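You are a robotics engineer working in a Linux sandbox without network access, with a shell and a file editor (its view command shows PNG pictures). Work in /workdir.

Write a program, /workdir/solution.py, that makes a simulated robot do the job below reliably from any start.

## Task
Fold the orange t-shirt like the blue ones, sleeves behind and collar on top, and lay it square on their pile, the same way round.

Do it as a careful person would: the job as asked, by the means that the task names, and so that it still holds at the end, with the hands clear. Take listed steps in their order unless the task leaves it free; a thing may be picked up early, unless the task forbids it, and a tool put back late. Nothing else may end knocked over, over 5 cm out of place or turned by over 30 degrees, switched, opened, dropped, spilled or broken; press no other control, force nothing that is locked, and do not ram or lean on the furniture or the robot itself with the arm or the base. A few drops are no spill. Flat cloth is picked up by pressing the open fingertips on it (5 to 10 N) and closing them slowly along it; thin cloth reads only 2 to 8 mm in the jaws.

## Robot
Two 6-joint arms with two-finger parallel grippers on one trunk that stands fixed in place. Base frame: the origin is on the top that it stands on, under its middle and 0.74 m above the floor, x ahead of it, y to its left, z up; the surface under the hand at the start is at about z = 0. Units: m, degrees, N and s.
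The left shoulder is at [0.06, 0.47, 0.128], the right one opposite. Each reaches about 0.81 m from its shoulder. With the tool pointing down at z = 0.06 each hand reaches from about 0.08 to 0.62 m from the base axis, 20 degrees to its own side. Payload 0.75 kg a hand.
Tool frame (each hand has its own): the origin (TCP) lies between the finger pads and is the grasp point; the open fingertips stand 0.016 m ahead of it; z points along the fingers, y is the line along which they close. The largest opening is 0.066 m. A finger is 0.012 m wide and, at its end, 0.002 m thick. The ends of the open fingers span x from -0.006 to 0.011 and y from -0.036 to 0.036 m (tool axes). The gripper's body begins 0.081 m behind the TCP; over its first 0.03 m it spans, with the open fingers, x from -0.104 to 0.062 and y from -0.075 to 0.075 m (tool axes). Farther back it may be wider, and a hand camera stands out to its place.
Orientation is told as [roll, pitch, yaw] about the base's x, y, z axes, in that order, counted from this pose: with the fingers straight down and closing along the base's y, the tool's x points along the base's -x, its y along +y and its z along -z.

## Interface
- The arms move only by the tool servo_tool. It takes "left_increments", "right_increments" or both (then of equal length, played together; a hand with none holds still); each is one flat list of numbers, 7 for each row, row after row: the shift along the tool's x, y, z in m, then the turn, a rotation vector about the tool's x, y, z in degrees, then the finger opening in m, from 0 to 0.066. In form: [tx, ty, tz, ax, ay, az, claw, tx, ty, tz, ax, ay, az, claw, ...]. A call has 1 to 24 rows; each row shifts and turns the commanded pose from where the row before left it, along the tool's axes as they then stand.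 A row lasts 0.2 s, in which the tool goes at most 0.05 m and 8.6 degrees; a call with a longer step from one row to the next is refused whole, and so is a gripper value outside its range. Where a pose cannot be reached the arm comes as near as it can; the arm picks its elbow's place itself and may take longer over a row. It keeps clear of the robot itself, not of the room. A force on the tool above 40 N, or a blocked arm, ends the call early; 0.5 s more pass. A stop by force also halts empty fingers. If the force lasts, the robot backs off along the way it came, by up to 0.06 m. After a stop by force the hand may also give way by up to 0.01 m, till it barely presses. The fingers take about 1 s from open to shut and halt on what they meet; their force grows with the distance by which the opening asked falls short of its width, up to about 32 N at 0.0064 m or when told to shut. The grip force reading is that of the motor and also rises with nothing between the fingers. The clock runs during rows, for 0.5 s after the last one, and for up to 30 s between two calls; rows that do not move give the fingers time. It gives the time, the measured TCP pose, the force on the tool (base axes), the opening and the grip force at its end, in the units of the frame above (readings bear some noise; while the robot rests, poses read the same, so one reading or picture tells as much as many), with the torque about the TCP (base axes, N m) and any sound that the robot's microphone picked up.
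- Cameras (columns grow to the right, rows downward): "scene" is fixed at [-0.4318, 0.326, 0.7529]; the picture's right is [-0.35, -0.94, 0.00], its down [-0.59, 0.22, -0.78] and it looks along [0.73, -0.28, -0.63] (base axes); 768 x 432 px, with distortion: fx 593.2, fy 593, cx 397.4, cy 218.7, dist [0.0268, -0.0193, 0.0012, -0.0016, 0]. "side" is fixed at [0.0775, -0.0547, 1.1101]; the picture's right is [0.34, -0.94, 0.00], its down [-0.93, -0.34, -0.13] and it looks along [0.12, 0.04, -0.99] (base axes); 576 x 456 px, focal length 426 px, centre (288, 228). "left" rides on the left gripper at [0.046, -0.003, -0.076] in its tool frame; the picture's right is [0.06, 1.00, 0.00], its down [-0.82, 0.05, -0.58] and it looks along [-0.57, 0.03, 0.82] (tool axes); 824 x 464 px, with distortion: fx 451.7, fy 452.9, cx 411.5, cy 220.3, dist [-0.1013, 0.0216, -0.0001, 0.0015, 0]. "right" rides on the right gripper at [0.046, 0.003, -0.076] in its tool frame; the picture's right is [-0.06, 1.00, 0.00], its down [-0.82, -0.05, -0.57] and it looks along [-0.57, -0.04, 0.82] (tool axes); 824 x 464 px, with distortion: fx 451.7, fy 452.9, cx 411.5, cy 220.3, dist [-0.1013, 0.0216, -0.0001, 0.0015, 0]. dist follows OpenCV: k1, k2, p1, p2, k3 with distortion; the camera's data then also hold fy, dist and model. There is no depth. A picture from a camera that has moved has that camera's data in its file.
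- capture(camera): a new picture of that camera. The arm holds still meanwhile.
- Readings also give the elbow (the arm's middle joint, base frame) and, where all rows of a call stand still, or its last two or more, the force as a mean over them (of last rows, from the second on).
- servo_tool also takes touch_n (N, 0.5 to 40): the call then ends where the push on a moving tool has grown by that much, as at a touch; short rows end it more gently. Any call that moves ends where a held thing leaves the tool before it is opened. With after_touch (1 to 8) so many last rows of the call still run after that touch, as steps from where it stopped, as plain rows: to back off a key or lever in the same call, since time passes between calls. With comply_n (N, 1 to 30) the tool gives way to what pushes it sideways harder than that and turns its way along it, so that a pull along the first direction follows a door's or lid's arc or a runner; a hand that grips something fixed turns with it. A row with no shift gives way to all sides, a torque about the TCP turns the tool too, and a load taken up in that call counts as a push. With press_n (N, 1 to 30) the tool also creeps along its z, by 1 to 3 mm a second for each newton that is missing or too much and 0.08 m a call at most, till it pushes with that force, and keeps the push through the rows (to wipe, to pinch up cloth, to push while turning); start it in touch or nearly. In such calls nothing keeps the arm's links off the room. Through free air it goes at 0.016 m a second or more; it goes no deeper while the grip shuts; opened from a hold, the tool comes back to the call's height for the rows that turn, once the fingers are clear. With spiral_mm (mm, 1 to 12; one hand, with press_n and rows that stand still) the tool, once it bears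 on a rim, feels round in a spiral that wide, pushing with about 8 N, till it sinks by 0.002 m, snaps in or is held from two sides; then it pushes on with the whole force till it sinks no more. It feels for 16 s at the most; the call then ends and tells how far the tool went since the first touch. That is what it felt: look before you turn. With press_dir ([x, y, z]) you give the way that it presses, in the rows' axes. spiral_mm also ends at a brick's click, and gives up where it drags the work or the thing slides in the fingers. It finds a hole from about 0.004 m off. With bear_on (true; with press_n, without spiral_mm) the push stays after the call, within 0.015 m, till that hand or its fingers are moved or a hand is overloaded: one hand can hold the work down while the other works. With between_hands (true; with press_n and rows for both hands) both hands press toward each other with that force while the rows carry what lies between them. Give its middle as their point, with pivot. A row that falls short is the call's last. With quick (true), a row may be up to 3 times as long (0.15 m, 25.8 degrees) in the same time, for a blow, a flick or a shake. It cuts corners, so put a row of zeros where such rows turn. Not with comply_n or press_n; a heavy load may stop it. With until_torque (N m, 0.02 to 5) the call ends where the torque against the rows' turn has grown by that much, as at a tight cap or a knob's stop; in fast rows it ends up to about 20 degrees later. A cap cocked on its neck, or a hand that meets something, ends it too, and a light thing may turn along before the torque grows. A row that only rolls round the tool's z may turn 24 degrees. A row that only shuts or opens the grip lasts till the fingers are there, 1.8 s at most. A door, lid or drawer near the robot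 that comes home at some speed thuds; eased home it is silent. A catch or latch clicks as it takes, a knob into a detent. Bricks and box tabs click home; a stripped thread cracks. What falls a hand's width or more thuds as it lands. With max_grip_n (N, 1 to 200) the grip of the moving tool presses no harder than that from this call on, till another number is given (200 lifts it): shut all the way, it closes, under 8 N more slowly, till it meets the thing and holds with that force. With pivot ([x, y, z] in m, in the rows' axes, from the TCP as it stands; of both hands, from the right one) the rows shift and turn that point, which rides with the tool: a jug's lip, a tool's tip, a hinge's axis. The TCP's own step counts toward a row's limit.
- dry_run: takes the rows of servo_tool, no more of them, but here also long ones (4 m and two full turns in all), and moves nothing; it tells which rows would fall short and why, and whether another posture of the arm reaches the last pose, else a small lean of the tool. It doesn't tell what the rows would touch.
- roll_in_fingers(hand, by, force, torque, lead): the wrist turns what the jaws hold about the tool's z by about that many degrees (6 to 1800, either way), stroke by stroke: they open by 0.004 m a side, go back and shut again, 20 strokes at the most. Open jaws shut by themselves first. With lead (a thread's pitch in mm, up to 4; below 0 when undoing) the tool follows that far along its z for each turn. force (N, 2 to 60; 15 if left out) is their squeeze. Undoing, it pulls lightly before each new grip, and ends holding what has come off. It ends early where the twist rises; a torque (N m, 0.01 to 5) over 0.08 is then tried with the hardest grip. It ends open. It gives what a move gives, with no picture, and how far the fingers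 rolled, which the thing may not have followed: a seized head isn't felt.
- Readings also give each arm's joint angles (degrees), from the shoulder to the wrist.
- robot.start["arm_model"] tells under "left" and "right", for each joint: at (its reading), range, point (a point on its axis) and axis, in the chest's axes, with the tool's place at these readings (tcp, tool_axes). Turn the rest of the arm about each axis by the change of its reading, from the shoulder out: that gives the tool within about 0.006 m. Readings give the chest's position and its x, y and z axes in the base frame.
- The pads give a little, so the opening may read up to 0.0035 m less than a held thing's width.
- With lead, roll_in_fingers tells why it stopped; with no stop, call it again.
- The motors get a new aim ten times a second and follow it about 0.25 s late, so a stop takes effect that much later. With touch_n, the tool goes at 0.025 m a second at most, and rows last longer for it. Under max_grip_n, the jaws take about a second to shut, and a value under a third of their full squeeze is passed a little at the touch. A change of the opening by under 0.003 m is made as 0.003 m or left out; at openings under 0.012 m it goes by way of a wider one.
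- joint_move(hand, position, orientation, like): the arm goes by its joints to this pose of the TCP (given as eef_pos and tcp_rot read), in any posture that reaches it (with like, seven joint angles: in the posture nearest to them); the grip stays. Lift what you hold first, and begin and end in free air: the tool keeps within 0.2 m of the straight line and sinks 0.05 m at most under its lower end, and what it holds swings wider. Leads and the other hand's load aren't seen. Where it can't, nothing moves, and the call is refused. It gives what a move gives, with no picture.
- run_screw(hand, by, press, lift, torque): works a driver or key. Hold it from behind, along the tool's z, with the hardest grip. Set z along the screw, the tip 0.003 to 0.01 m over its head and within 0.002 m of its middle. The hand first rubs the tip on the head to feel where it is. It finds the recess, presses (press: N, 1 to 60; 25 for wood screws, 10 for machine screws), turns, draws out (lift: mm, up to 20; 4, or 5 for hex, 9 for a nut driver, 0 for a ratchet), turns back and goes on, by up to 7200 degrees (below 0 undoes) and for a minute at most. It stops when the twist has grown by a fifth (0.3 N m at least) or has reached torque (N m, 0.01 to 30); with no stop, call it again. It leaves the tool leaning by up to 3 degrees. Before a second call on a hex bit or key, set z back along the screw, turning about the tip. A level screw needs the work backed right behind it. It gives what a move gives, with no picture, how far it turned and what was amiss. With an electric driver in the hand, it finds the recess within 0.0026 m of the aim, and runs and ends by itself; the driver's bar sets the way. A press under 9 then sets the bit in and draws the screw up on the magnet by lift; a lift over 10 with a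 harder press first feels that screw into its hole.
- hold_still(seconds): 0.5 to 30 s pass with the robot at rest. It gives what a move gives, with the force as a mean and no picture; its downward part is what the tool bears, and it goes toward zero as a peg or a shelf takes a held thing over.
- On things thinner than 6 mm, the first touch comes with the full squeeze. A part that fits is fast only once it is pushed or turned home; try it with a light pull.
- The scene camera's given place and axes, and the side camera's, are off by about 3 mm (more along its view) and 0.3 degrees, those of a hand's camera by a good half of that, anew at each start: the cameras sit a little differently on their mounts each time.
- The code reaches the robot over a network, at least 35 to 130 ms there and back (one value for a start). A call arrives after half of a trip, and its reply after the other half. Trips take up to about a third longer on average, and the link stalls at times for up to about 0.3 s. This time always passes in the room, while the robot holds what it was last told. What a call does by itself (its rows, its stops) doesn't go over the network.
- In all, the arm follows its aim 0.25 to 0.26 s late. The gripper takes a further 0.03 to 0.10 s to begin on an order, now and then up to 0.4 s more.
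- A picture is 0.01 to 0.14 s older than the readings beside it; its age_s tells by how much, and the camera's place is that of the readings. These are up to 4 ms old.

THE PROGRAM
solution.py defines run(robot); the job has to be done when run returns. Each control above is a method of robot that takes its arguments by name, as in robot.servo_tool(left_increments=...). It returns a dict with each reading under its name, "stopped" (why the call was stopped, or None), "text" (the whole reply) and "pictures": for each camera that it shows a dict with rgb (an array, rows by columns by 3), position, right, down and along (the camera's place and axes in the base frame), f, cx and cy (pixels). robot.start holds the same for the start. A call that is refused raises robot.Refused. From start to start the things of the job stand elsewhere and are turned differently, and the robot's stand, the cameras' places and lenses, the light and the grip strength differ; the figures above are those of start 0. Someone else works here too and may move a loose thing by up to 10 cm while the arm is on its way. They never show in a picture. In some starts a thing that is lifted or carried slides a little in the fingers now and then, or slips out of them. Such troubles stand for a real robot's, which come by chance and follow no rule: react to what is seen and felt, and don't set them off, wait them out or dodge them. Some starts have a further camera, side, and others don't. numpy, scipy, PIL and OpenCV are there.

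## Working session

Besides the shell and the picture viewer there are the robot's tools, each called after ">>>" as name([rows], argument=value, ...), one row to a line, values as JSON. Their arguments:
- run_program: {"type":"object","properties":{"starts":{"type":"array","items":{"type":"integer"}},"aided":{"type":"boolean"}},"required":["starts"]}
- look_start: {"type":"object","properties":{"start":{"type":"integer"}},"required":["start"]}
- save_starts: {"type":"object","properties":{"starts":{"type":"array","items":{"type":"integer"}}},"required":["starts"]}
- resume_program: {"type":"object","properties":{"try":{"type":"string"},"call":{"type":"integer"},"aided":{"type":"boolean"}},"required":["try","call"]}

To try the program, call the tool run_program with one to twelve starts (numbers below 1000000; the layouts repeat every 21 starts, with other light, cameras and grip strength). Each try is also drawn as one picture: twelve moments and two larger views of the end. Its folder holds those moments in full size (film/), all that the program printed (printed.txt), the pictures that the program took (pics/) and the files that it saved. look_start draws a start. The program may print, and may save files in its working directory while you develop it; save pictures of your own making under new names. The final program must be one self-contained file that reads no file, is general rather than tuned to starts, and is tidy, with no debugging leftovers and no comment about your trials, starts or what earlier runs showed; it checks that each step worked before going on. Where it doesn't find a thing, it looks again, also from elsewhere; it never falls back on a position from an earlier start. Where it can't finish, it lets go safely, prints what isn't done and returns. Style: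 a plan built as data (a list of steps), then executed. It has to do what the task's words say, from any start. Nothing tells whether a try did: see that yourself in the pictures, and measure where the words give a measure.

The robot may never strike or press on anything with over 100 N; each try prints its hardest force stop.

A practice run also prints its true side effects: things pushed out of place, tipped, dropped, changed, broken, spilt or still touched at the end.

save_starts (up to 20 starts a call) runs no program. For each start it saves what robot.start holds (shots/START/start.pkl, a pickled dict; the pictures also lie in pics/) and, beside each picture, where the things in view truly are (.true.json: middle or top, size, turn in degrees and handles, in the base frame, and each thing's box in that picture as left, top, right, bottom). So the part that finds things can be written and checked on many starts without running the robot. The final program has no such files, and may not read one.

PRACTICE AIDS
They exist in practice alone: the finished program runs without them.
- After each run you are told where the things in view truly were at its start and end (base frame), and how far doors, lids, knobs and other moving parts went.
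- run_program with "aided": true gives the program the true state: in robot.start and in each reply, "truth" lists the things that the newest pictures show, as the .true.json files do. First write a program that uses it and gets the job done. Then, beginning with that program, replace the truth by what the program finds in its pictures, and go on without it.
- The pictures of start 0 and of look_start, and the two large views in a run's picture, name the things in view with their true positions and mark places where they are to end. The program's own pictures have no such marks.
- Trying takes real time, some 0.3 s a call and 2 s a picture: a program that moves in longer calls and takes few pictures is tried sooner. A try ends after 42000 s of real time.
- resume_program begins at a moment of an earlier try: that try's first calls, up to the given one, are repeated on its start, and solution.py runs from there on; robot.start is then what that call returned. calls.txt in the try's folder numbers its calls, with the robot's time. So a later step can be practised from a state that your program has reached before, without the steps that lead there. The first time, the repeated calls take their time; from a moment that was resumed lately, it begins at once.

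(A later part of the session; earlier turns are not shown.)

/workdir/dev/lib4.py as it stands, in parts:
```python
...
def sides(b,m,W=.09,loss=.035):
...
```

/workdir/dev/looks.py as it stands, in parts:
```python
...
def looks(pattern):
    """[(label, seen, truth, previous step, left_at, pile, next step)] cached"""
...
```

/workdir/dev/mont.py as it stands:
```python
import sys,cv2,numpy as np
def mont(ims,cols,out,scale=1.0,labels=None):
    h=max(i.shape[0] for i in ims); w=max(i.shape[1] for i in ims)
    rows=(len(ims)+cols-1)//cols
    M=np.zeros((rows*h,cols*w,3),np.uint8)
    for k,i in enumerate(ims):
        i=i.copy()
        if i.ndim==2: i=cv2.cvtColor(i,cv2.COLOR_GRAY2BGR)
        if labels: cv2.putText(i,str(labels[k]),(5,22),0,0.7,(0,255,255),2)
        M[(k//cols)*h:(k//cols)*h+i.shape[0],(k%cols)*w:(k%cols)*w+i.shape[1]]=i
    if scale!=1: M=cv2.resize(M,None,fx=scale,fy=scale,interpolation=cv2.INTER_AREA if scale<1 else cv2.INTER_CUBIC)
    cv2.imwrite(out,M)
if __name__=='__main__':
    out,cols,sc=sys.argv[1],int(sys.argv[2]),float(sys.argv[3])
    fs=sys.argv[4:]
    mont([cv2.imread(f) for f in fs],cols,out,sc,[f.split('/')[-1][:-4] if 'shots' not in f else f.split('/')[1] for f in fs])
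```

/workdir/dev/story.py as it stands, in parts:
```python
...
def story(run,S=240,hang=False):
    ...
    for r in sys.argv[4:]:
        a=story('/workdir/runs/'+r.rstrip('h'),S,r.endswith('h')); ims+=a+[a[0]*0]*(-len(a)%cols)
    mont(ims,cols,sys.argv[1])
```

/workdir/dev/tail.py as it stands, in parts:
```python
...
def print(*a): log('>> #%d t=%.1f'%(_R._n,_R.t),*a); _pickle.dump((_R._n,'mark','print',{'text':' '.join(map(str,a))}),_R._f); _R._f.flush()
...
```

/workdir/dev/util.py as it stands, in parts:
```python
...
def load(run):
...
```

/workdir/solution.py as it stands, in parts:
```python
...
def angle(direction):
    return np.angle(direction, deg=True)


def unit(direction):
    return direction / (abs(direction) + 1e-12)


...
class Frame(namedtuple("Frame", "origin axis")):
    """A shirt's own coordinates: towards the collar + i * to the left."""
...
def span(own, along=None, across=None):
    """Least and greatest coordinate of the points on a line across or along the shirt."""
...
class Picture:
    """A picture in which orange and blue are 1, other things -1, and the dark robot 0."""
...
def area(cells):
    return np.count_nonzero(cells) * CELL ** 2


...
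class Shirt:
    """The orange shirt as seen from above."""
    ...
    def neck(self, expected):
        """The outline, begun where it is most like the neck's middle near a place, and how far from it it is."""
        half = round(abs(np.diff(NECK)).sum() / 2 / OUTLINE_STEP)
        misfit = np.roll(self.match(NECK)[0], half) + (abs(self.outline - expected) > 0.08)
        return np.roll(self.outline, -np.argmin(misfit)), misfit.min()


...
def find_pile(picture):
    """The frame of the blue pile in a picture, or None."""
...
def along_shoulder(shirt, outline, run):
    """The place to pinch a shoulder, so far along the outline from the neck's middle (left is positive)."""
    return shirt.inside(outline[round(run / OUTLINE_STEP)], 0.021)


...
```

View /workdir/view/b.png

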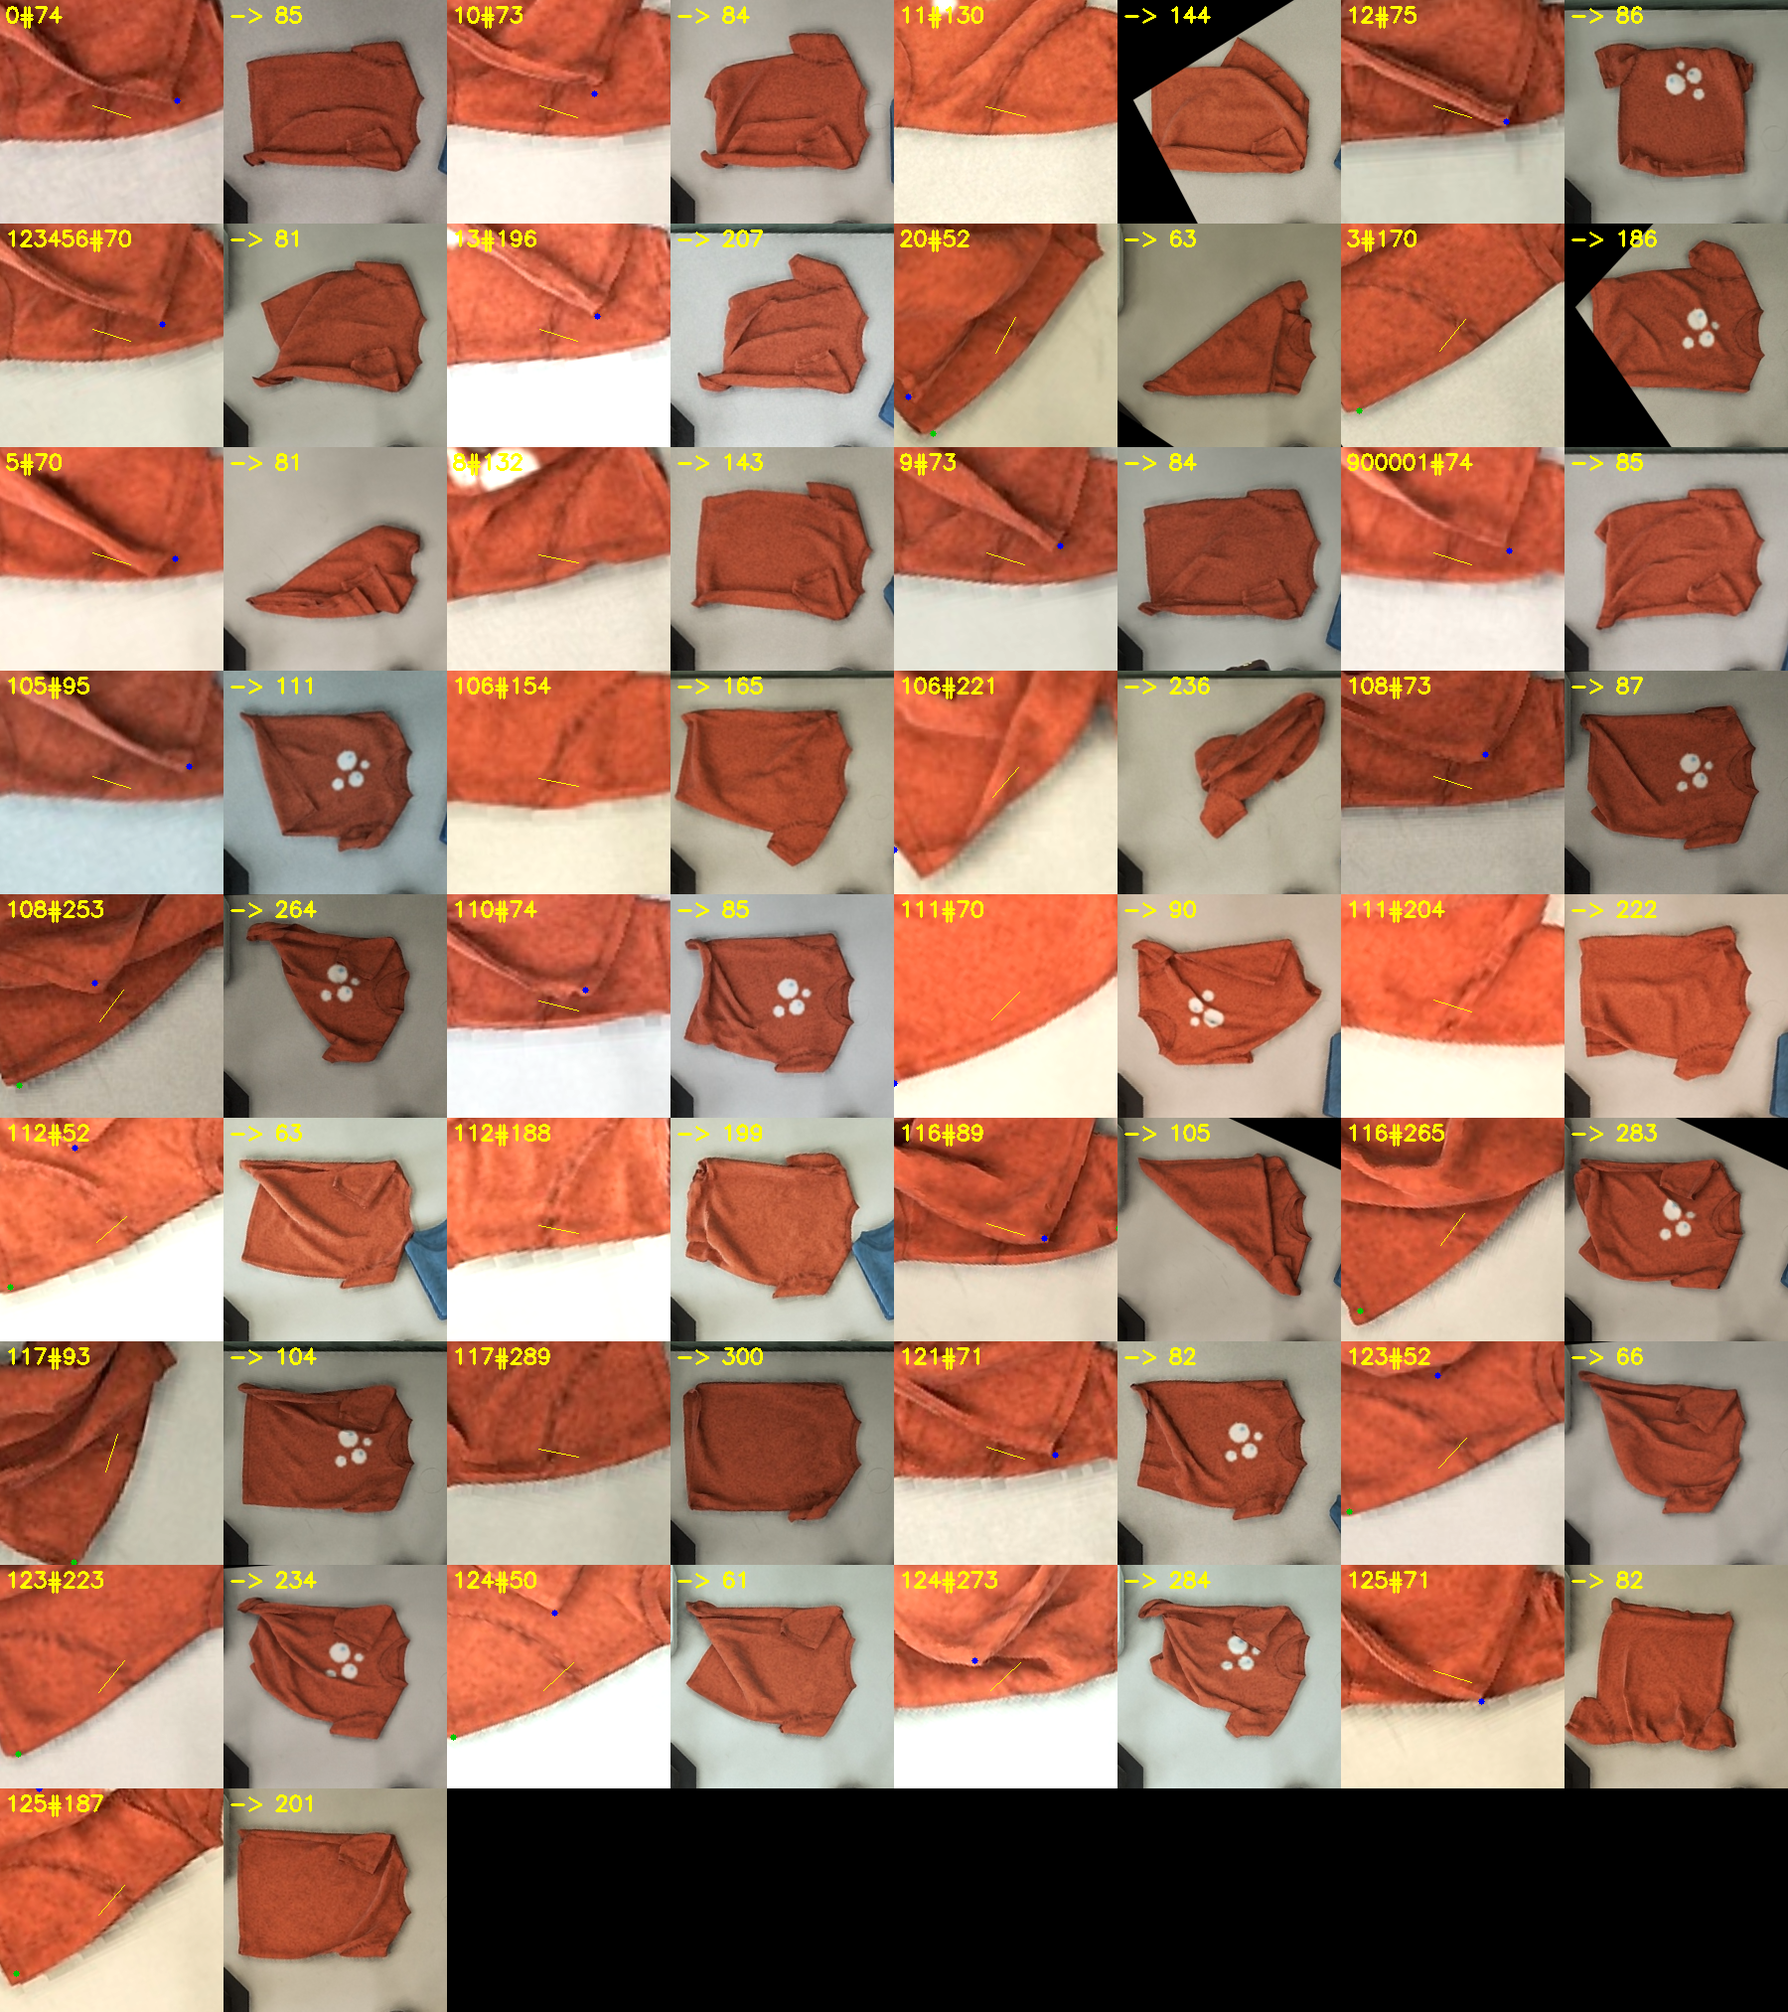

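```bash
cd /workdir/dev && cat > t32.py <<'E'
from looks import *
import solution as S, types
for l in sum([looks(a) for a in sys.argv[1:]],[]):
    if 'neck' not in l['left_at'] or l['seen'].shape!=S.CELLS: continue
    t=l['truth']; sh=S.Shirt(l['seen']/100.); neck=complex(*t['neck'][:2])
    outline,mis=sh.neck(l['left_at']['neck'])
    left,right=(S.along_shoulder(sh,outline,r) for r in(.15,-.15)); fr=S.Frame(outline[0],-1j*S.unit(left-right))
    w=S.area(sh.white)/S.PRINT_AREA
    s='%-11s %-7s>%-7s off %3.0f mis %4.1f area %.3f print %.2f %s'%(l['label'],l['prev'][:7],l['next'][:7],1e3*abs(outline[0]-neck),mis*1e3,S.area(sh.mask),w,np.round(1e3*(fr.own(sh.white.mean())-S.PRINT)) if w>.1 else '')
    if l['prev'].startswith(('spread','take')) and sh.print is not None:
        frame, stations = S.Frame(sh.print, 1), np.arange(-0.22, -0.095, 0.01)
        for _ in range(3):
            own = frame.own(sh.places); sides = np.array([S.span(own, along=a) for a in stations]); slope, offset = np.polyfit(stations, sides.mean(1), 1); frame = S.Frame(frame(1j * offset), frame.axis * S.unit(1 + 1j * slope))
        own=frame.own(sh.places); hw=np.diff(sides)[:,0]/2; p=frame.own(sh.print).imag-.005
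        s+='  hw %.0f %.0f %.0f L %.0f R %.0f ends %s ang %.0f'%(hw.min()*1e3,np.median(hw)*1e3,hw.max()*1e3,1e3*(np.median(hw)-p),1e3*(np.median(hw)+p),np.round(1e3*np.array([S.span(own,across=a) for a in(.06,-.06)]).ravel()),S.angle(frame.axis))
    print(s)
E
python3 t32.py '061*' '070*' '066*' '068*' '069*'
```

```text
105#111     lay it >spread  off   8 mis  3.4 area 0.109 print 1.08 (7+3j)
105#139     spread >fold th off   7 mis  2.6 area 0.134 print 1.10 (9-9j)  hw 156 158 159 L 155 R 161 ends [-272.  148. -269.  137.] ang 1
106#165     lay it >turn it off  10 mis  3.8 area 0.118 print 0.00 
106#187     turn it>open it off   5 mis  6.9 area 0.110 print 0.76 (39-30j)
108#87      lay it >spread  off   4 mis  3.0 area 0.121 print 0.96 (5-2j)
108#108     spread >fold th off   3 mis  3.6 area 0.134 print 0.95 (11-6j)  hw 149 154 155 L 149 R 160 ends [-280.  141. -266.  141.] ang -4
108#264     lay it >spread  off   2 mis  5.0 area 0.080 print 0.96 (-15-3j)
108#285     spread >fold th off   3 mis  1.8 area 0.126 print 0.92 (-4-14j)  hw 151 153 155 L 153 R 153 ends [-269.  163. -264.  148.] ang -1
110#85      lay it >spread  off   7 mis  3.0 area 0.111 print 1.01 (5-1j)
110#106     spread >fold th off   7 mis  2.8 area 0.135 print 1.01 (5-2j)  hw 152 153 155 L 152 R 154 ends [-273.  153. -269.  148.] ang -2
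111#90      lay it >turn it off 415 mis  5.4 area 0.108 print 1.06 (-121+20j)
111#118     turn it>open it off 421 mis  7.2 area 0.105 print 0.00 
111#222     lay it >turn it off  15 mis  4.0 area 0.126 print 0.00 
111#250     turn it>spread  off  12 mis  2.3 area 0.118 print 0.39 (-9-15j)
111#280     spread >fold th off  12 mis  1.9 area 0.129 print 1.08 (2+9j)  hw 153 157 159 L 156 R 159 ends [-275.  149. -266.  152.] ang -8
112#63      lay it >turn it off   6 mis  2.8 area 0.110 print 0.00 
112#83      turn it>open it off  14 mis  4.6 area 0.117 print 0.60 (-1-24j)
112#199     lay it >turn it off   3 mis  3.0 area 0.118 print 0.00 
112#220     turn it>spread  off   0 mis  1.2 area 0.119 print 0.74 (-5-17j)
112#240     spread >fold th off   7 mis  2.3 area 0.124 print 1.00 (7-13j)  hw 153 156 156 L 156 R 156 ends [-278.  144. -262.  137.] ang -2
116#105     lay it >draw th off  11 mis  3.0 area 0.078 print 0.00 
116#283     lay it >spread  off   4 mis  2.8 area 0.110 print 0.99 (-10-10j)
116#310     spread >fold th off   7 mis  2.8 area 0.129 print 1.02 (-2-8j)  hw 155 156 157 L 160 R 151 ends [-266.  150. -257.  148.] ang -4
117#104     lay it >spread  off   2 mis  2.4 area 0.117 print 0.91 (8-15j)
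117#124     spread >fold th off   4 mis  3.6 area 0.130 print 0.94 (11-17j)  hw 157 159 160 L 169 R 150 ends [-275.  146. -269.  143.] ang -3
117#201     take it>spread  off   5 mis  3.5 area 0.094 print 0.76 (30-24j)  hw 121 128 128 L 130 R 125 ends [-238.  110. -257.  111.] ang -7
117#222     spread >open it off   3 mis  7.0 area 0.126 print 0.90 (55+23j)  hw 150 151 152 L 151 R 151 ends [-288.   90. -285.  119.] ang -2
117#300     lay it >turn it off   3 mis  1.4 area 0.130 print 0.00 
117#321     turn it>spread  off   2 mis  2.5 area 0.121 print 0.58 (-7-6j)
117#341     spread >Not don off   5 mis  1.7 area 0.132 print 0.91 (-2-1j)  hw 153 158 160 L 155 R 162 ends [-275.  156. -272.  149.] ang -4
121#82      lay it >spread  off   4 mis  2.4 area 0.116 print 0.98 (5-3j)
121#102     spread >fold th off   6 mis  2.4 area 0.135 print 0.93 (6+4j)  hw 152 157 158 L 150 R 164 ends [-266.  147. -267.  144.] ang -4
123#66      lay it >turn it off  11 mis  4.5 area 0.091 print 0.00 
123#88      turn it>draw th off  31 mis  9.9 area 0.072 print 0.00 
123#234     lay it >spread  off   5 mis  2.1 area 0.102 print 0.95 (-1-8j)
123#254     spread >fold th off   7 mis  2.7 area 0.129 print 1.00 (2-18j)  hw 153 155 156 L 158 R 152 ends [-267.  155. -265.  147.] ang -0
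124#61      lay it >turn it off   4 mis  2.9 area 0.104 print 0.00 
124#82      turn it>spread  off   2 mis  3.3 area 0.119 print 1.00 (5-14j)
124#103     spread >fold th off   2 mis  2.3 area 0.127 print 0.98 (4-13j)  hw 150 153 156 L 158 R 149 ends [-279.  151. -267.  144.] ang -3
124#167     take it>spread  off   4 mis  4.7 area 0.097 print 0.86 (29-10j)  hw 123 135 138 L 127 R 143 ends [-223.  114. -243.  119.] ang -3
124#187     spread >fold th off   3 mis  4.7 area 0.127 print 1.00 (24-20j)  hw 144 146 151 L 159 R 133 ends [-278.  136. -284.  132.] ang 6
124#284     lay it >spread  off   3 mis  3.8 area 0.094 print 0.83 (-13-3j)
124#305     spread >fold th off   4 mis  1.8 area 0.124 print 0.99 (-8-7j)  hw 143 145 145 L 141 R 150 ends [-267.  164. -262.  148.] ang -2
125#82      lay it >draw th off 259 mis  7.7 area 0.112 print 0.00 
125#201     lay it >turn it off   4 mis  3.6 area 0.123 print 0.00 
125#221     turn it>spread  off   6 mis  2.5 area 0.115 print 0.93 (3-27j)
125#242     spread >fold th off   4 mis  2.5 area 0.128 print 0.95 (4-16j)  hw 154 156 158 L 163 R 149 ends [-279.  156. -269.  143.] ang 2
0#85        lay it >turn it off   6 mis  2.6 area 0.115 print 0.00 
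0#107       turn it>spread  off   7 mis  2.6 area 0.123 print 0.95 (6+21j)
0#128       spread >fold th off   9 mis  3.8 area 0.123 print 0.97 (10+9j)  hw 140 144 145 L 147 R 141 ends [-276.  138. -272.  150.] ang 2
0#149       fold th>spread  off   4 mis  4.6 area 0.067 print 0.99 (8+13j)
0#170       spread >spread  off   8 mis  5.7 area 0.074 print 0.84 (19+6j)  hw 0 0 85 L -20 R 20 ends [-116.  124. -112.  133.] ang -8
0#191       spread >spread  off   4 mis  7.9 area 0.079 print 0.84 (19+10j)  hw 0 0 97 L -17 R 17 ends [-136.  117. -131.  133.] ang -6
0#212       spread >spread  off   6 mis  3.7 area 0.082 print 0.87 (11+5j)  hw 0 0 100 L 31 R -31 ends [-134.  128. -148.  123.] ang 8
0#233       spread >open it off   6 mis  2.7 area 0.084 print 0.84 (13+3j)  hw 0 43 101 L 64 R 22 ends [-147.  129. -145.  131.] ang 2
10#84       lay it >turn it off   8 mis  3.1 area 0.105 print 0.00 
10#106      turn it>spread  off  16 mis  3.2 area 0.121 print 0.69 (11+44j)
10#128      spread >fold th off   7 mis  3.2 area 0.126 print 0.99 (5+10j)  hw 142 145 147 L 125 R 165 ends [-280.  139. -267.  144.] ang -6
10#151      fold th>lay it  off  90 mis  4.5 area 0.073 print 0.95 (-22+57j)
11#144      lay it >turn it off  30 mis  5.1 area 0.103 print 0.00 
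11#167      turn it>spread  off  10 mis  2.6 area 0.112 print 0.72 (11+51j)
11#192      spread >spread  off   7 mis  4.9 area 0.114 print 0.80 (33+42j)  hw 151 152 154 L 110 R 194 ends [-274.  110. -272.  126.] ang -3
11#217      spread >spread  off  13 mis  4.4 area 0.113 print 0.88 (45+48j)  hw 157 159 160 L 108 R 209 ends [-264.   98. -261.  112.] ang -4
11#241      spread >spread  off  22 mis  4.3 area 0.111 print 0.92 (54+53j)  hw 157 158 159 L 99 R 216 ends [-260.  101. -256.  103.] ang -5
11#266      spread >        off  26 mis  4.7 area 0.108 print 0.81 (68+50j)  hw 156 157 158 L 99 R 214 ends [-260.   89. -260.   91.] ang -4
12#86       lay it >spread  off 205 mis  6.4 area 0.102 print 0.98 (-41+78j)
12#106      spread >spread  off 276 mis  7.7 area 0.113 print 0.95 (-32+86j)  hw 63 95 178 L 39 R 151 ends [-232.  139. -251.  173.] ang -25
12#127      spread >spread  off 290 mis  8.0 area 0.114 print 0.96 (-26+87j)  hw 33 76 166 L 41 R 111 ends [-195.  150. -193.  189.] ang -5
12#148      spread >spread  off 293 mis  6.9 area 0.113 print 1.01 (-18+71j)  hw 113 123 174 L 107 R 139 ends [-236.   74. -285.  139.] ang -16
12#169      spread >spread  off 274 mis  7.3 area 0.110 print 0.91 (-13+73j)  hw 85 115 170 L 111 R 119 ends [-219.   71. -298.   96.] ang -2
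12#190      spread >draw th off 271 mis  6.6 area 0.109 print 0.91 (-7+71j)  hw 110 145 186 L 123 R 168 ends [-240.   45. -292.  106.] ang -14
123456#81   lay it >turn it off   5 mis  2.9 area 0.099 print 0.00 
123456#102  turn it>spread  off   7 mis  2.1 area 0.121 print 0.94 (6+20j)
123456#126  spread >fold th off   6 mis  3.6 area 0.131 print 0.98 (7+7j)  hw 157 159 160 L 160 R 158 ends [-267.  144. -276.  150.] ang 5
123456#146  fold th>lay it  off   6 mis  6.4 area 0.076 print 1.00 (16+23j)
13#207      lay it >turn it off   8 mis  3.0 area 0.094 print 0.00 
20#63       lay it >draw th off  13 mis  5.7 area 0.066 print 0.00 
20#83       !draw t>draw th off  13 mis  5.7 area 0.065 print 0.00 
3#186       lay it >spread  off   6 mis  3.6 area 0.122 print 1.01 (3+10j)
3#212       spread >fold th off   4 mis  3.0 area 0.136 print 1.00 (3+1j)  hw 152 155 156 L 159 R 151 ends [-268.  146. -268.  156.] ang -0
3#235       fold th>lay it  off   3 mis  3.6 area 0.078 print 1.00 (-2+3j)
5#81        lay it >draw th off  10 mis  6.4 area 0.058 print 0.00 
8#143       lay it >turn it off   3 mis  2.9 area 0.117 print 0.00 
8#166       turn it>spread  off  12 mis  2.7 area 0.116 print 0.92 (19+38j)
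8#188       spread >spread  off   7 mis  4.3 area 0.114 print 0.82 (36+36j)  hw 140 140 142 L 113 R 168 ends [-287.  114. -280.  134.] ang -5
8#211       spread >spread  off   3 mis  6.5 area 0.117 print 0.93 (38+32j)  hw 150 151 152 L 124 R 179 ends [-277.  106. -274.  131.] ang -7
8#235       spread >open it off  90 mis  5.4 area 0.120 print 0.90 (37-13j)  hw 157 158 159 L 131 R 185 ends [-275.  101. -278.  128.] ang -5
9#84        lay it >turn it off   2 mis  3.2 area 0.118 print 0.00 
9#105       turn it>spread  off   7 mis  2.8 area 0.126 print 1.00 (4+23j)
9#126       spread >fold th off   6 mis  3.7 area 0.132 print 1.00 (11+13j)  hw 160 161 162 L 154 R 168 ends [-274.  143. -274.  143.] ang 3
9#147       fold th>lay it  off   5 mis  3.1 area 0.071 print 1.01 (3+23j)
900001#85   lay it >turn it off  11 mis  2.6 area 0.108 print 0.00 
900001#104  turn it>spread  off  18 mis  2.5 area 0.115 print 0.86 (7+26j)
900001#124  spread >fold th off   5 mis  4.5 area 0.127 print 1.03 (15+22j)  hw 151 155 156 L 149 R 162 ends [-271.  135. -268.  148.] ang -2
900001#144  fold th>lay it  off   5 mis  2.5 area 0.073 print 1.05 (-2+8j)
124#2              >spread  off   2 mis  2.3 area 0.127 print 1.00 (4-13j)
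124#23      spread >        off   3 mis  2.0 area 0.117 print 0.98 (22+6j)  hw 118 142 147 L 145 R 140 ends [-240.  134. -279.  136.] ang 19
124#2              >spread  off   4 mis  2.0 area 0.117 print 1.00 (21+6j)
124#22      spread >fold th off   6 mis  2.0 area 0.133 print 0.99 (9-22j)  hw 158 160 161 L 172 R 147 ends [-272.  142. -277.  141.] ang 7
124#22      lay it >spread  off   1 mis  2.3 area 0.120 print 0.87 (5+2j)
124#43      spread >fold th off   1 mis  3.0 area 0.131 print 0.93 (16-1j)  hw 156 157 158 L 159 R 156 ends [-269.  137. -264.  141.] ang 2
124#64      fold th>        off   3 mis  2.4 area 0.077 print 1.05 (-4+3j)
```

```bash
cd /workdir/dev && cat > sv.py <<'E'
"""sv.py size run:n ... : given looks, large, with the grips that followed"""
from story import *
S=int(sys.argv[1]); ims=[]
import re
for a in sys.argv[2:]:
    r,ns=a.split(':'); L=[n for n,name,kw,d in load('/workdir/runs/'+r) if name=='mark' and kw=='look']; st=story('/workdir/runs/'+r,S)
    ims+=[st[L.index(int(n))] for n in ns.split(',')]
mont(ims,int(__import__("os").environ.get("N",4)),'/workdir/view/b.png')
E
python3 sv.py 440 061_start117:201,222 061_start124:167,187 066_start124:2,23 068_start124:2,22
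```

```text
(no output)
```

View /workdir/view/b.png

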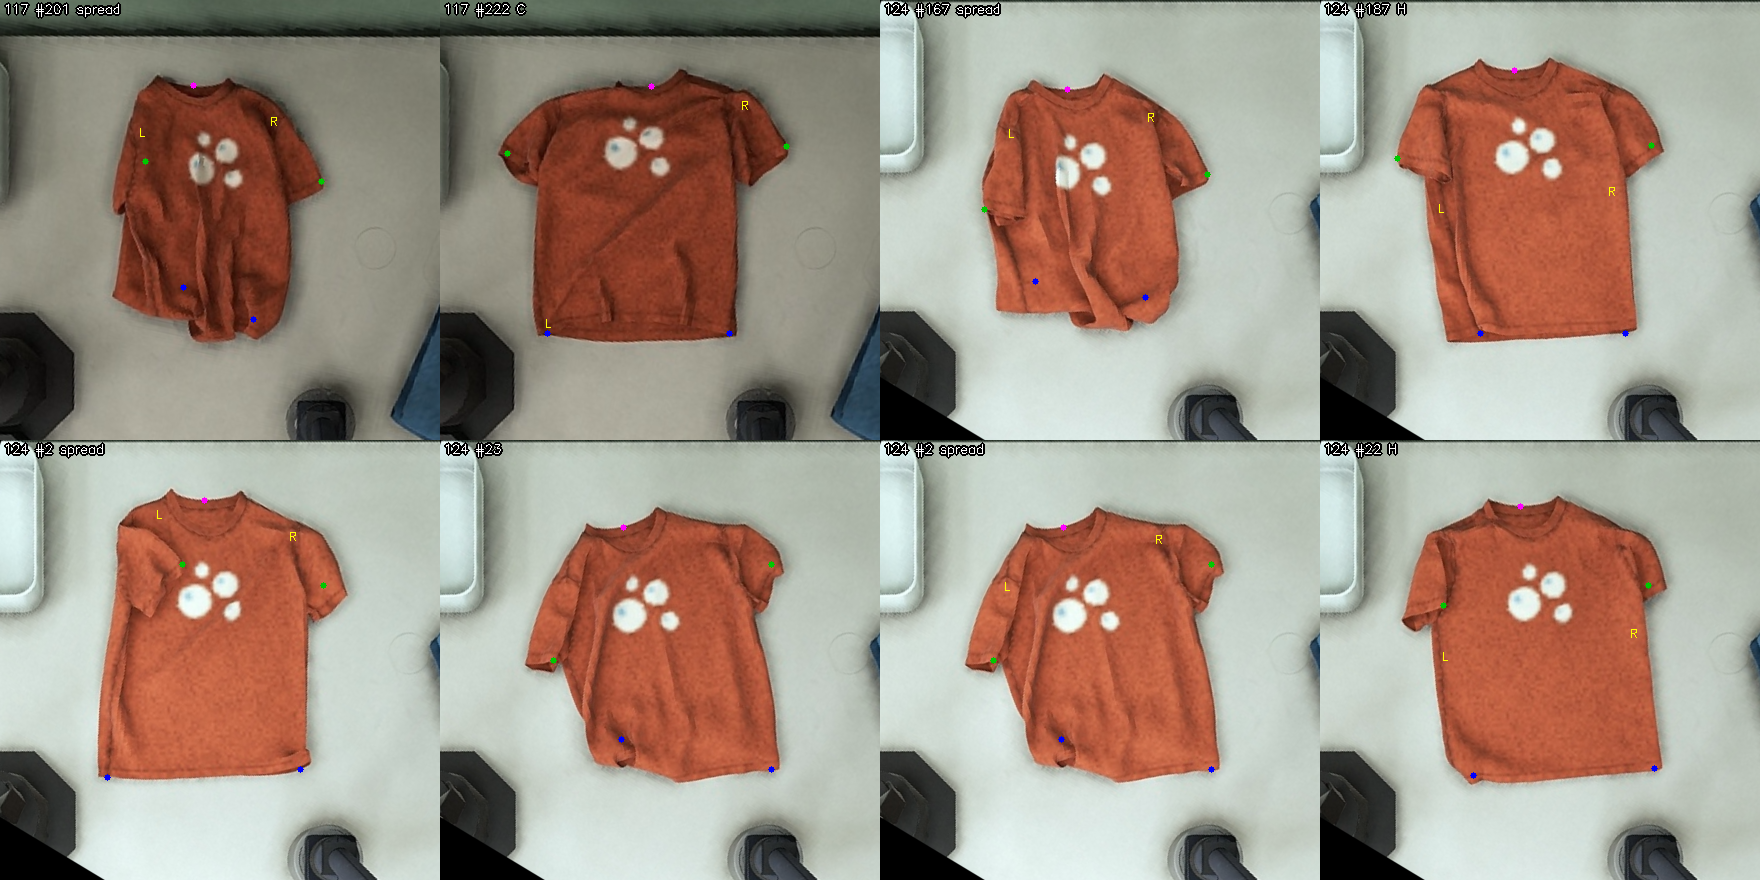

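```bash
cd /workdir/dev && grep -nE "view|surveyed|not in sight|pile \(" ../runs/061_start111/log.txt | tail -22 | cut -c1-150; cat > /tmp/v2.py <<'E'
import sys; sys.path.insert(0,'/workdir/dev'); sys.path.insert(0,'/workdir')
from util import *
import solution as S
ims=[];labs=[]
for s in (111,116,123):
    k=0
    for n,name,kw,d in load('/workdir/runs/061_start%d'%s):
        if name=='mark' and kw=='print' and d['text'].startswith('lay it on'): k=2 if not any(l.startswith(str(s)) for l in labs) else 0
        if k and name=='capture' and kw['camera']=='right':
            k-=1; p=d['pictures']['right']; P=S.Picture(p); f=S.find_pile(P); im=p['rgb'][...,::-1].copy()
            ims+=[im,cv2.cvtColor(((P.blue+1)*127).astype(np.uint8),cv2.COLOR_GRAY2BGR)]; labs+=['%d %d %s'%(s,n,f and np.round(f.origin,3)),'']
mont(ims,4,'/workdir/view/b.png',.55,labs)
E
python3 /tmp/v2.py
```

```text
174:    view (0.155-0.168j) (0.27,)
175:>> #310 t=425.1   the blue pile is not in sight
176:    view (0.262+0.24j) ()
178:    pile (0.155-0.168j) -5.7 False err (-2+9j) 1.3
180:    view (0.155-0.168j) (0.46,)
181:    view (0.155-0.168j) (0.27,)
182:>> #320 t=439.9   the blue pile is not in sight
183:    view (0.262+0.24j) ()
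185:    pile (0.155-0.169j) -4.2 False err (-2+7j) 2.8
187:    view (0.155-0.169j) (0.46,)
188:    view (0.155-0.169j) (0.27,)
189:>> #330 t=454.8   the blue pile is not in sight
190:    view (0.262+0.24j) ()
191:    view (0.446+0.004j) ()
193:    pile (0.155-0.168j) -5.9 False err (-2+9j) 1.1
206:    view (0.342+0.268j) ()
207:    view (0.226+0.116j) ()
208:    view (0.514+0.024j) ()
210:    pile (0.155-0.167j) -5.8 False err (-2+9j) 1.2
215:    view (0.272+0.238j) ()
216:    view (0.464-0.042j) ()
218:    pile (0.155-0.168j) -5.7 False err (-2+9j) 1.3
```

View /workdir/view/b.png

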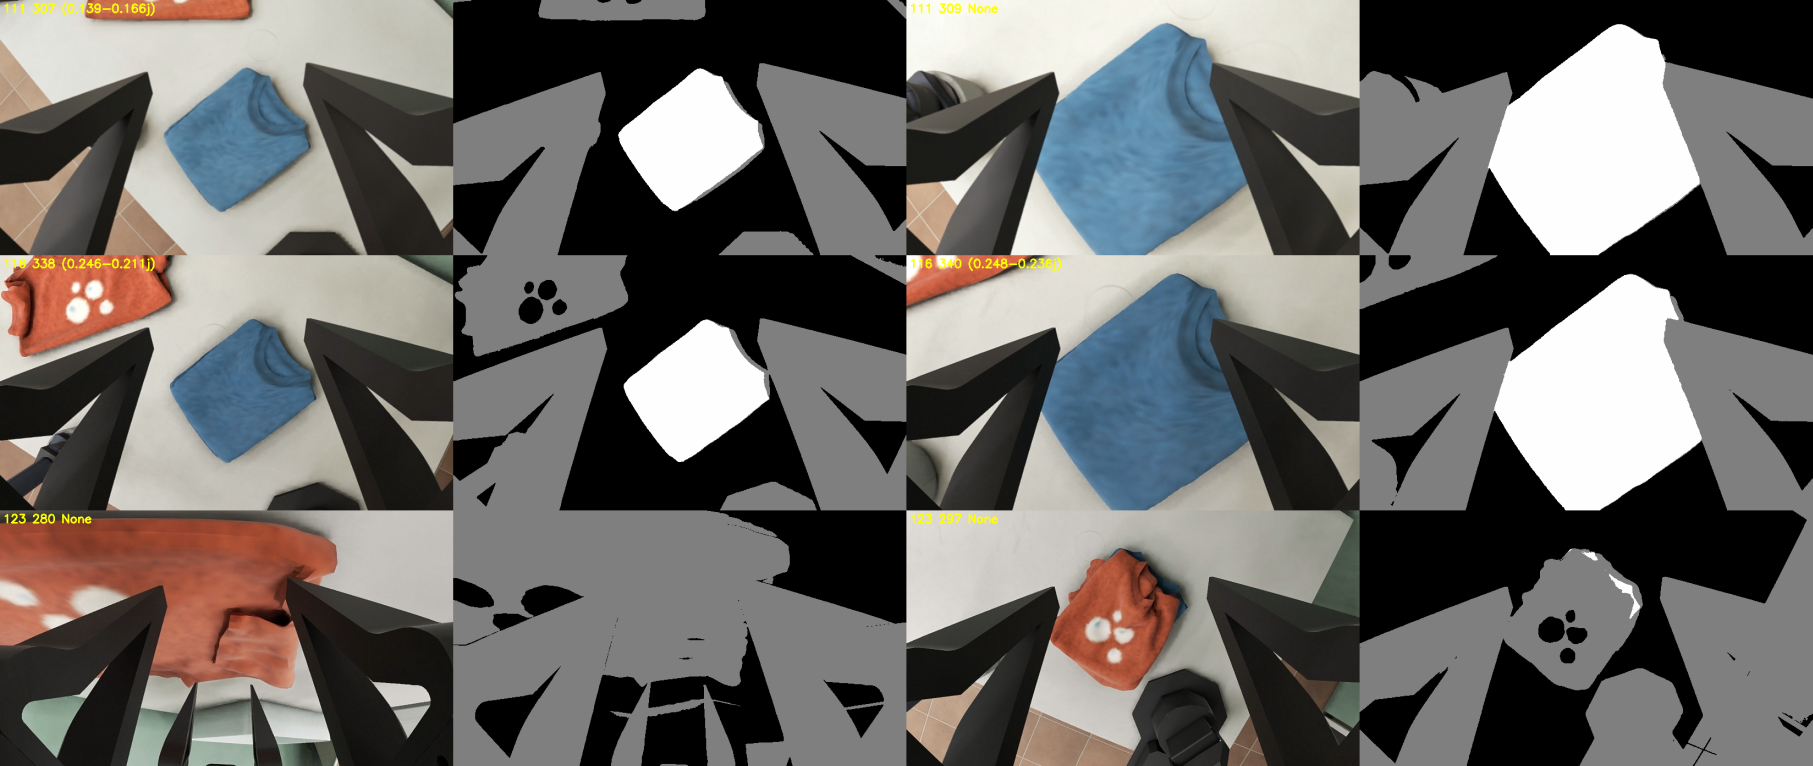

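```bash
cd /workdir/dev && cat > /tmp/v3.py <<'E'
import sys; sys.path.insert(0,'/workdir/dev'); sys.path.insert(0,'/workdir')
from util import *
import solution as S
for s in (111,116):
    for n,name,kw,d in load('/workdir/runs/061_start%d'%s):
        if name=='capture' and kw['camera']=='right':
            p=d['pictures']['right']
            if .42<p['position'][2]<.48:
                f=S.find_pile(S.Picture(p)); print(s,n,np.round(p['position'],4),f and (np.round(f.origin,4),round(S.angle(f.axis),1)))
E
python3 /tmp/v3.py; cat ed.py
```

```text
111 307 [ 0.157 -0.168  0.459] (np.complex128(0.1395-0.1661j), np.float64(-6.6))
111 317 [ 0.159 -0.168  0.46 ] (np.complex128(0.1393-0.1676j), np.float64(-7.4))
111 327 [ 0.159 -0.169  0.459] (np.complex128(0.1264-0.1661j), np.float64(-7.4))
116 338 [ 0.253 -0.213  0.461] (np.complex128(0.2458-0.2114j), np.float64(-26.4))
116 367 [ 0.265 -0.244  0.462] None
def sub(f,a,b):
    p='/workdir/src/'+f; s=open(p).read(); assert s.count(a)==1,(f,s.count(a),a); open(p,'w').write(s.replace(a,b))
def between(f,a,b,new):
    """replace from a up to (not including) b"""
    p='/workdir/src/'+f; s=open(p).read(); assert s.count(a)==1,(f,a); i=s.index(a); j=s.index(b,i+1); open(p,'w').write(s[:i]+new+s[j:])
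```

```bash
cd /workdir; wc -l src/*; cat src/a_head.py
```

```text
  147 src/a_head.py
  236 src/b_see.py
  386 src/c_arms.py
  468 src/d_job.py
 1237 total
"""Fold the orange t-shirt and lay it on the pile of blue ones.

The heap is drawn out long and opened by its ends until the neck shows.  The
shirt is then spread face up by its shoulders, hung over its middle line and laid
down with the hem behind, and at last laid on the pile in a sideways zigzag that
turns both sleeves under.  A look from above comes before every step, and the
step is chosen by what it shows.

Units are metres and degrees; places on the table are complex numbers x + iy.
"""
from collections import namedtuple

import cv2
import numpy as np
from scipy import ndimage
from scipy.optimize import minimize
from scipy.spatial.distance import cdist
from scipy.spatial.transform import Rotation

HANDS = ("left", "right")
TRUNK = 0j
SHOULDER = {"left": 0.06 + 0.47j, "right": 0.06 - 0.47j}
SHOULDER_Z, UPPER_ARM, FOREARM, WRIST_TO_TIP = 0.128, 0.306, 0.3, 0.216
TCP_TO_TIP = np.array([0.0025, 0.0, 0.016])
CAMERA_TO_TIP = np.array([-0.0435, 0.0, 0.092])
CAMERA_DOWN = np.array([36, -11, 160])    # the tilt, lean and spin at which a hand's camera looks down
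TOOL_DOWN = Rotation.from_euler("y", 180, degrees=True)
WIDE_OPEN, FOUR_LAYERS, EMPTY = 0.066, 0.0037, 0.0009    # finger openings
SAG = 0.02          # how far a hand sinks for each metre that it reaches out
SPIN_LIMIT = 160
FAR_LIMIT = 0.57    # the hands' bodies stay short of this x
CLEAR_OF_TRUNK = 0.21    # the x at which both hands pass the trunk
WORK_MIDDLE = 0.31 + 0.15j

# The shirt, as lengths towards the collar + i * lengths to the left of the neck's middle.
HALF_WIDTH = 0.147
PRINT = -0.145 + 0.005j
NECK = np.array([-0.032 - 0.098j, -0.052j, -0.010 - 0.028j, -0.013, -0.010 + 0.028j,
                 0.052j, -0.032 + 0.098j])
SLEEVE = np.array([-0.010 + 0.028j, 0.052j, -0.05 + 0.135j, -0.125 + 0.228j, -0.2 + 0.165j])
HEM = np.array([0.1 + 0.149j, 0.149j, -0.149j, 0.1 - 0.149j])    # from the hem's middle
SHOULDER_PINCH = -0.068 + 0.128j
COLLAR_RUN, SHOULDER_RUN = 0.088, 0.15    # along the outline, to beside the collar and to the shoulder's end

# A folded shirt, from its middle.
PILE_LENGTH, PILE_WIDTH, PILE_TOP = 0.229, 0.189, 0.042
PILE_SIDE = np.array([0.102, 0.105 + 0.028j, 0.1145 + 0.052j, 0.092 + 0.0945j,
                      -0.108 + 0.0945j, -0.1145 + 0.088j])
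PILE_OUTLINE = np.r_[PILE_SIDE, PILE_SIDE[::-1].conj(), PILE_SIDE[0]]
PACKAGE_TOP = PILE_TOP + 0.012    # where the outline of the orange shirt lies when it is on the pile
PRINT_AREA = 0.0041


class Trouble(Exception):
    """A step did not go as it should."""


class OutOfReach(Trouble):
    """A step cannot be begun as the shirt lies; nothing has moved."""


# ---------------------------------------------------------------- plane geometry

def heading(degrees):
    return np.exp(1j * np.radians(degrees))


def angle(direction):
    return np.angle(direction, deg=True)


def unit(direction):
    return direction / (abs(direction) + 1e-12)


def wrap(degrees):
    return (degrees + 180) % 360 - 180


def raised(places, z):
    """Places on the table as points at the height z."""
    places = np.asarray(places)
    return np.stack([places.real, places.imag, np.broadcast_to(z, places.shape)], -1)


def below(points):
    points = np.asarray(points)
    return points[..., 0] + 1j * points[..., 1]


def spaced(line, step):
    """Points at even steps along a polyline."""
    run = np.r_[0, np.cumsum(abs(np.diff(line)))]
    return np.interp(np.arange(0, run[-1], step), run, line)


class Frame(namedtuple("Frame", "origin axis")):
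    """A shirt's own coordinates: towards the collar + i * to the left."""

    def __call__(self, own):
        return self.origin + self.axis * own

    def own(self, places):
        return (places - self.origin) / self.axis


def span(own, along=None, across=None):
    """Least and greatest coordinate of the points on a line across or along the shirt."""
    if across is None:
        line = own.imag[abs(own.real - along) < 0.003]
    else:
        line = own.real[abs(own.imag - across) < 0.003]
    return np.array([line.min(), line.max()]) if len(line) else np.zeros(2)


# ---------------------------------------------------------------- places and ways of the fold

HANG_PLACE = {"left": 0.16 + 0.31j, "right": 0.2 + 0.14j}
TRAIL_END = 0.5 - 0.06j
PILE_SEARCH = (0.2 - 0.2j, 0.35 - 0.3j, 0.35 - 0.05j)
SURVEY_HEIGHTS = (0.46, 0.27)
FOLD_PLACE = Frame(0.228 + 0.088j, heading(45))    # the crease of the halved shirt
HALF_LINE = 0.072    # from the print's middle down to the crease
FOLD_LINE = 0.105    # from the shirt's middle line out to where it is hung for the side folds

# The hands' way over the pile: towards the collar, the left and the right hand to the left of the
# pile's middle, height over the pile, the left and the right hand's roll, and the right hand's rise.
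SHORT_DRAG = np.array([[0.015, 0.095, 0.09, 0.315, 0, 0, 0],
                       [0.008, 0.035, 0.035, 0.277, 0, 0, 0],
                       [0, -0.03, -0.03, 0.256, 0, 0, 0],
                       [-0.005, -0.03, -0.085, 0.212, 0, 0, 0],
                       [-0.005, -0.03, -0.108, 0.138, 0, 0, 0.013],
                       [-0.005, -0.03, -0.083, 0.113, 0, 0, 0.017],
                       [-0.003, 0, -0.02, 0.09, -15, 0, 0.017],
                       [0, 0.045, 0.042, 0.05, -35, -5, 0.008],
                       [0.005, 0.075, 0.083, 0.022, -45, -10, 0]])
LONG_DRAG = np.array([[0.015, 0.1, 0.085, 0.315, 0, 0, 0],
                      [0.01, 0.04, 0.04, 0.277, 0, 0, 0],
                      [0.005, -0.035, -0.035, 0.255, 0, 0, 0],
                      [0.005, -0.097, -0.11, 0.2, 0, 0, 0],
                      [0.005, -0.1, -0.145, 0.15, 0, 0, 0],
                      [0.005, -0.082, -0.105, 0.15, 0, 0, 0],
                      [0.005, -0.026, -0.035, 0.13, 0, 0, 0],
                      [0.006, 0.045, 0.047, 0.07, -35, -5, 0],
                      [0.007, 0.073, 0.082, 0.022, -45, -10, 0]])
```

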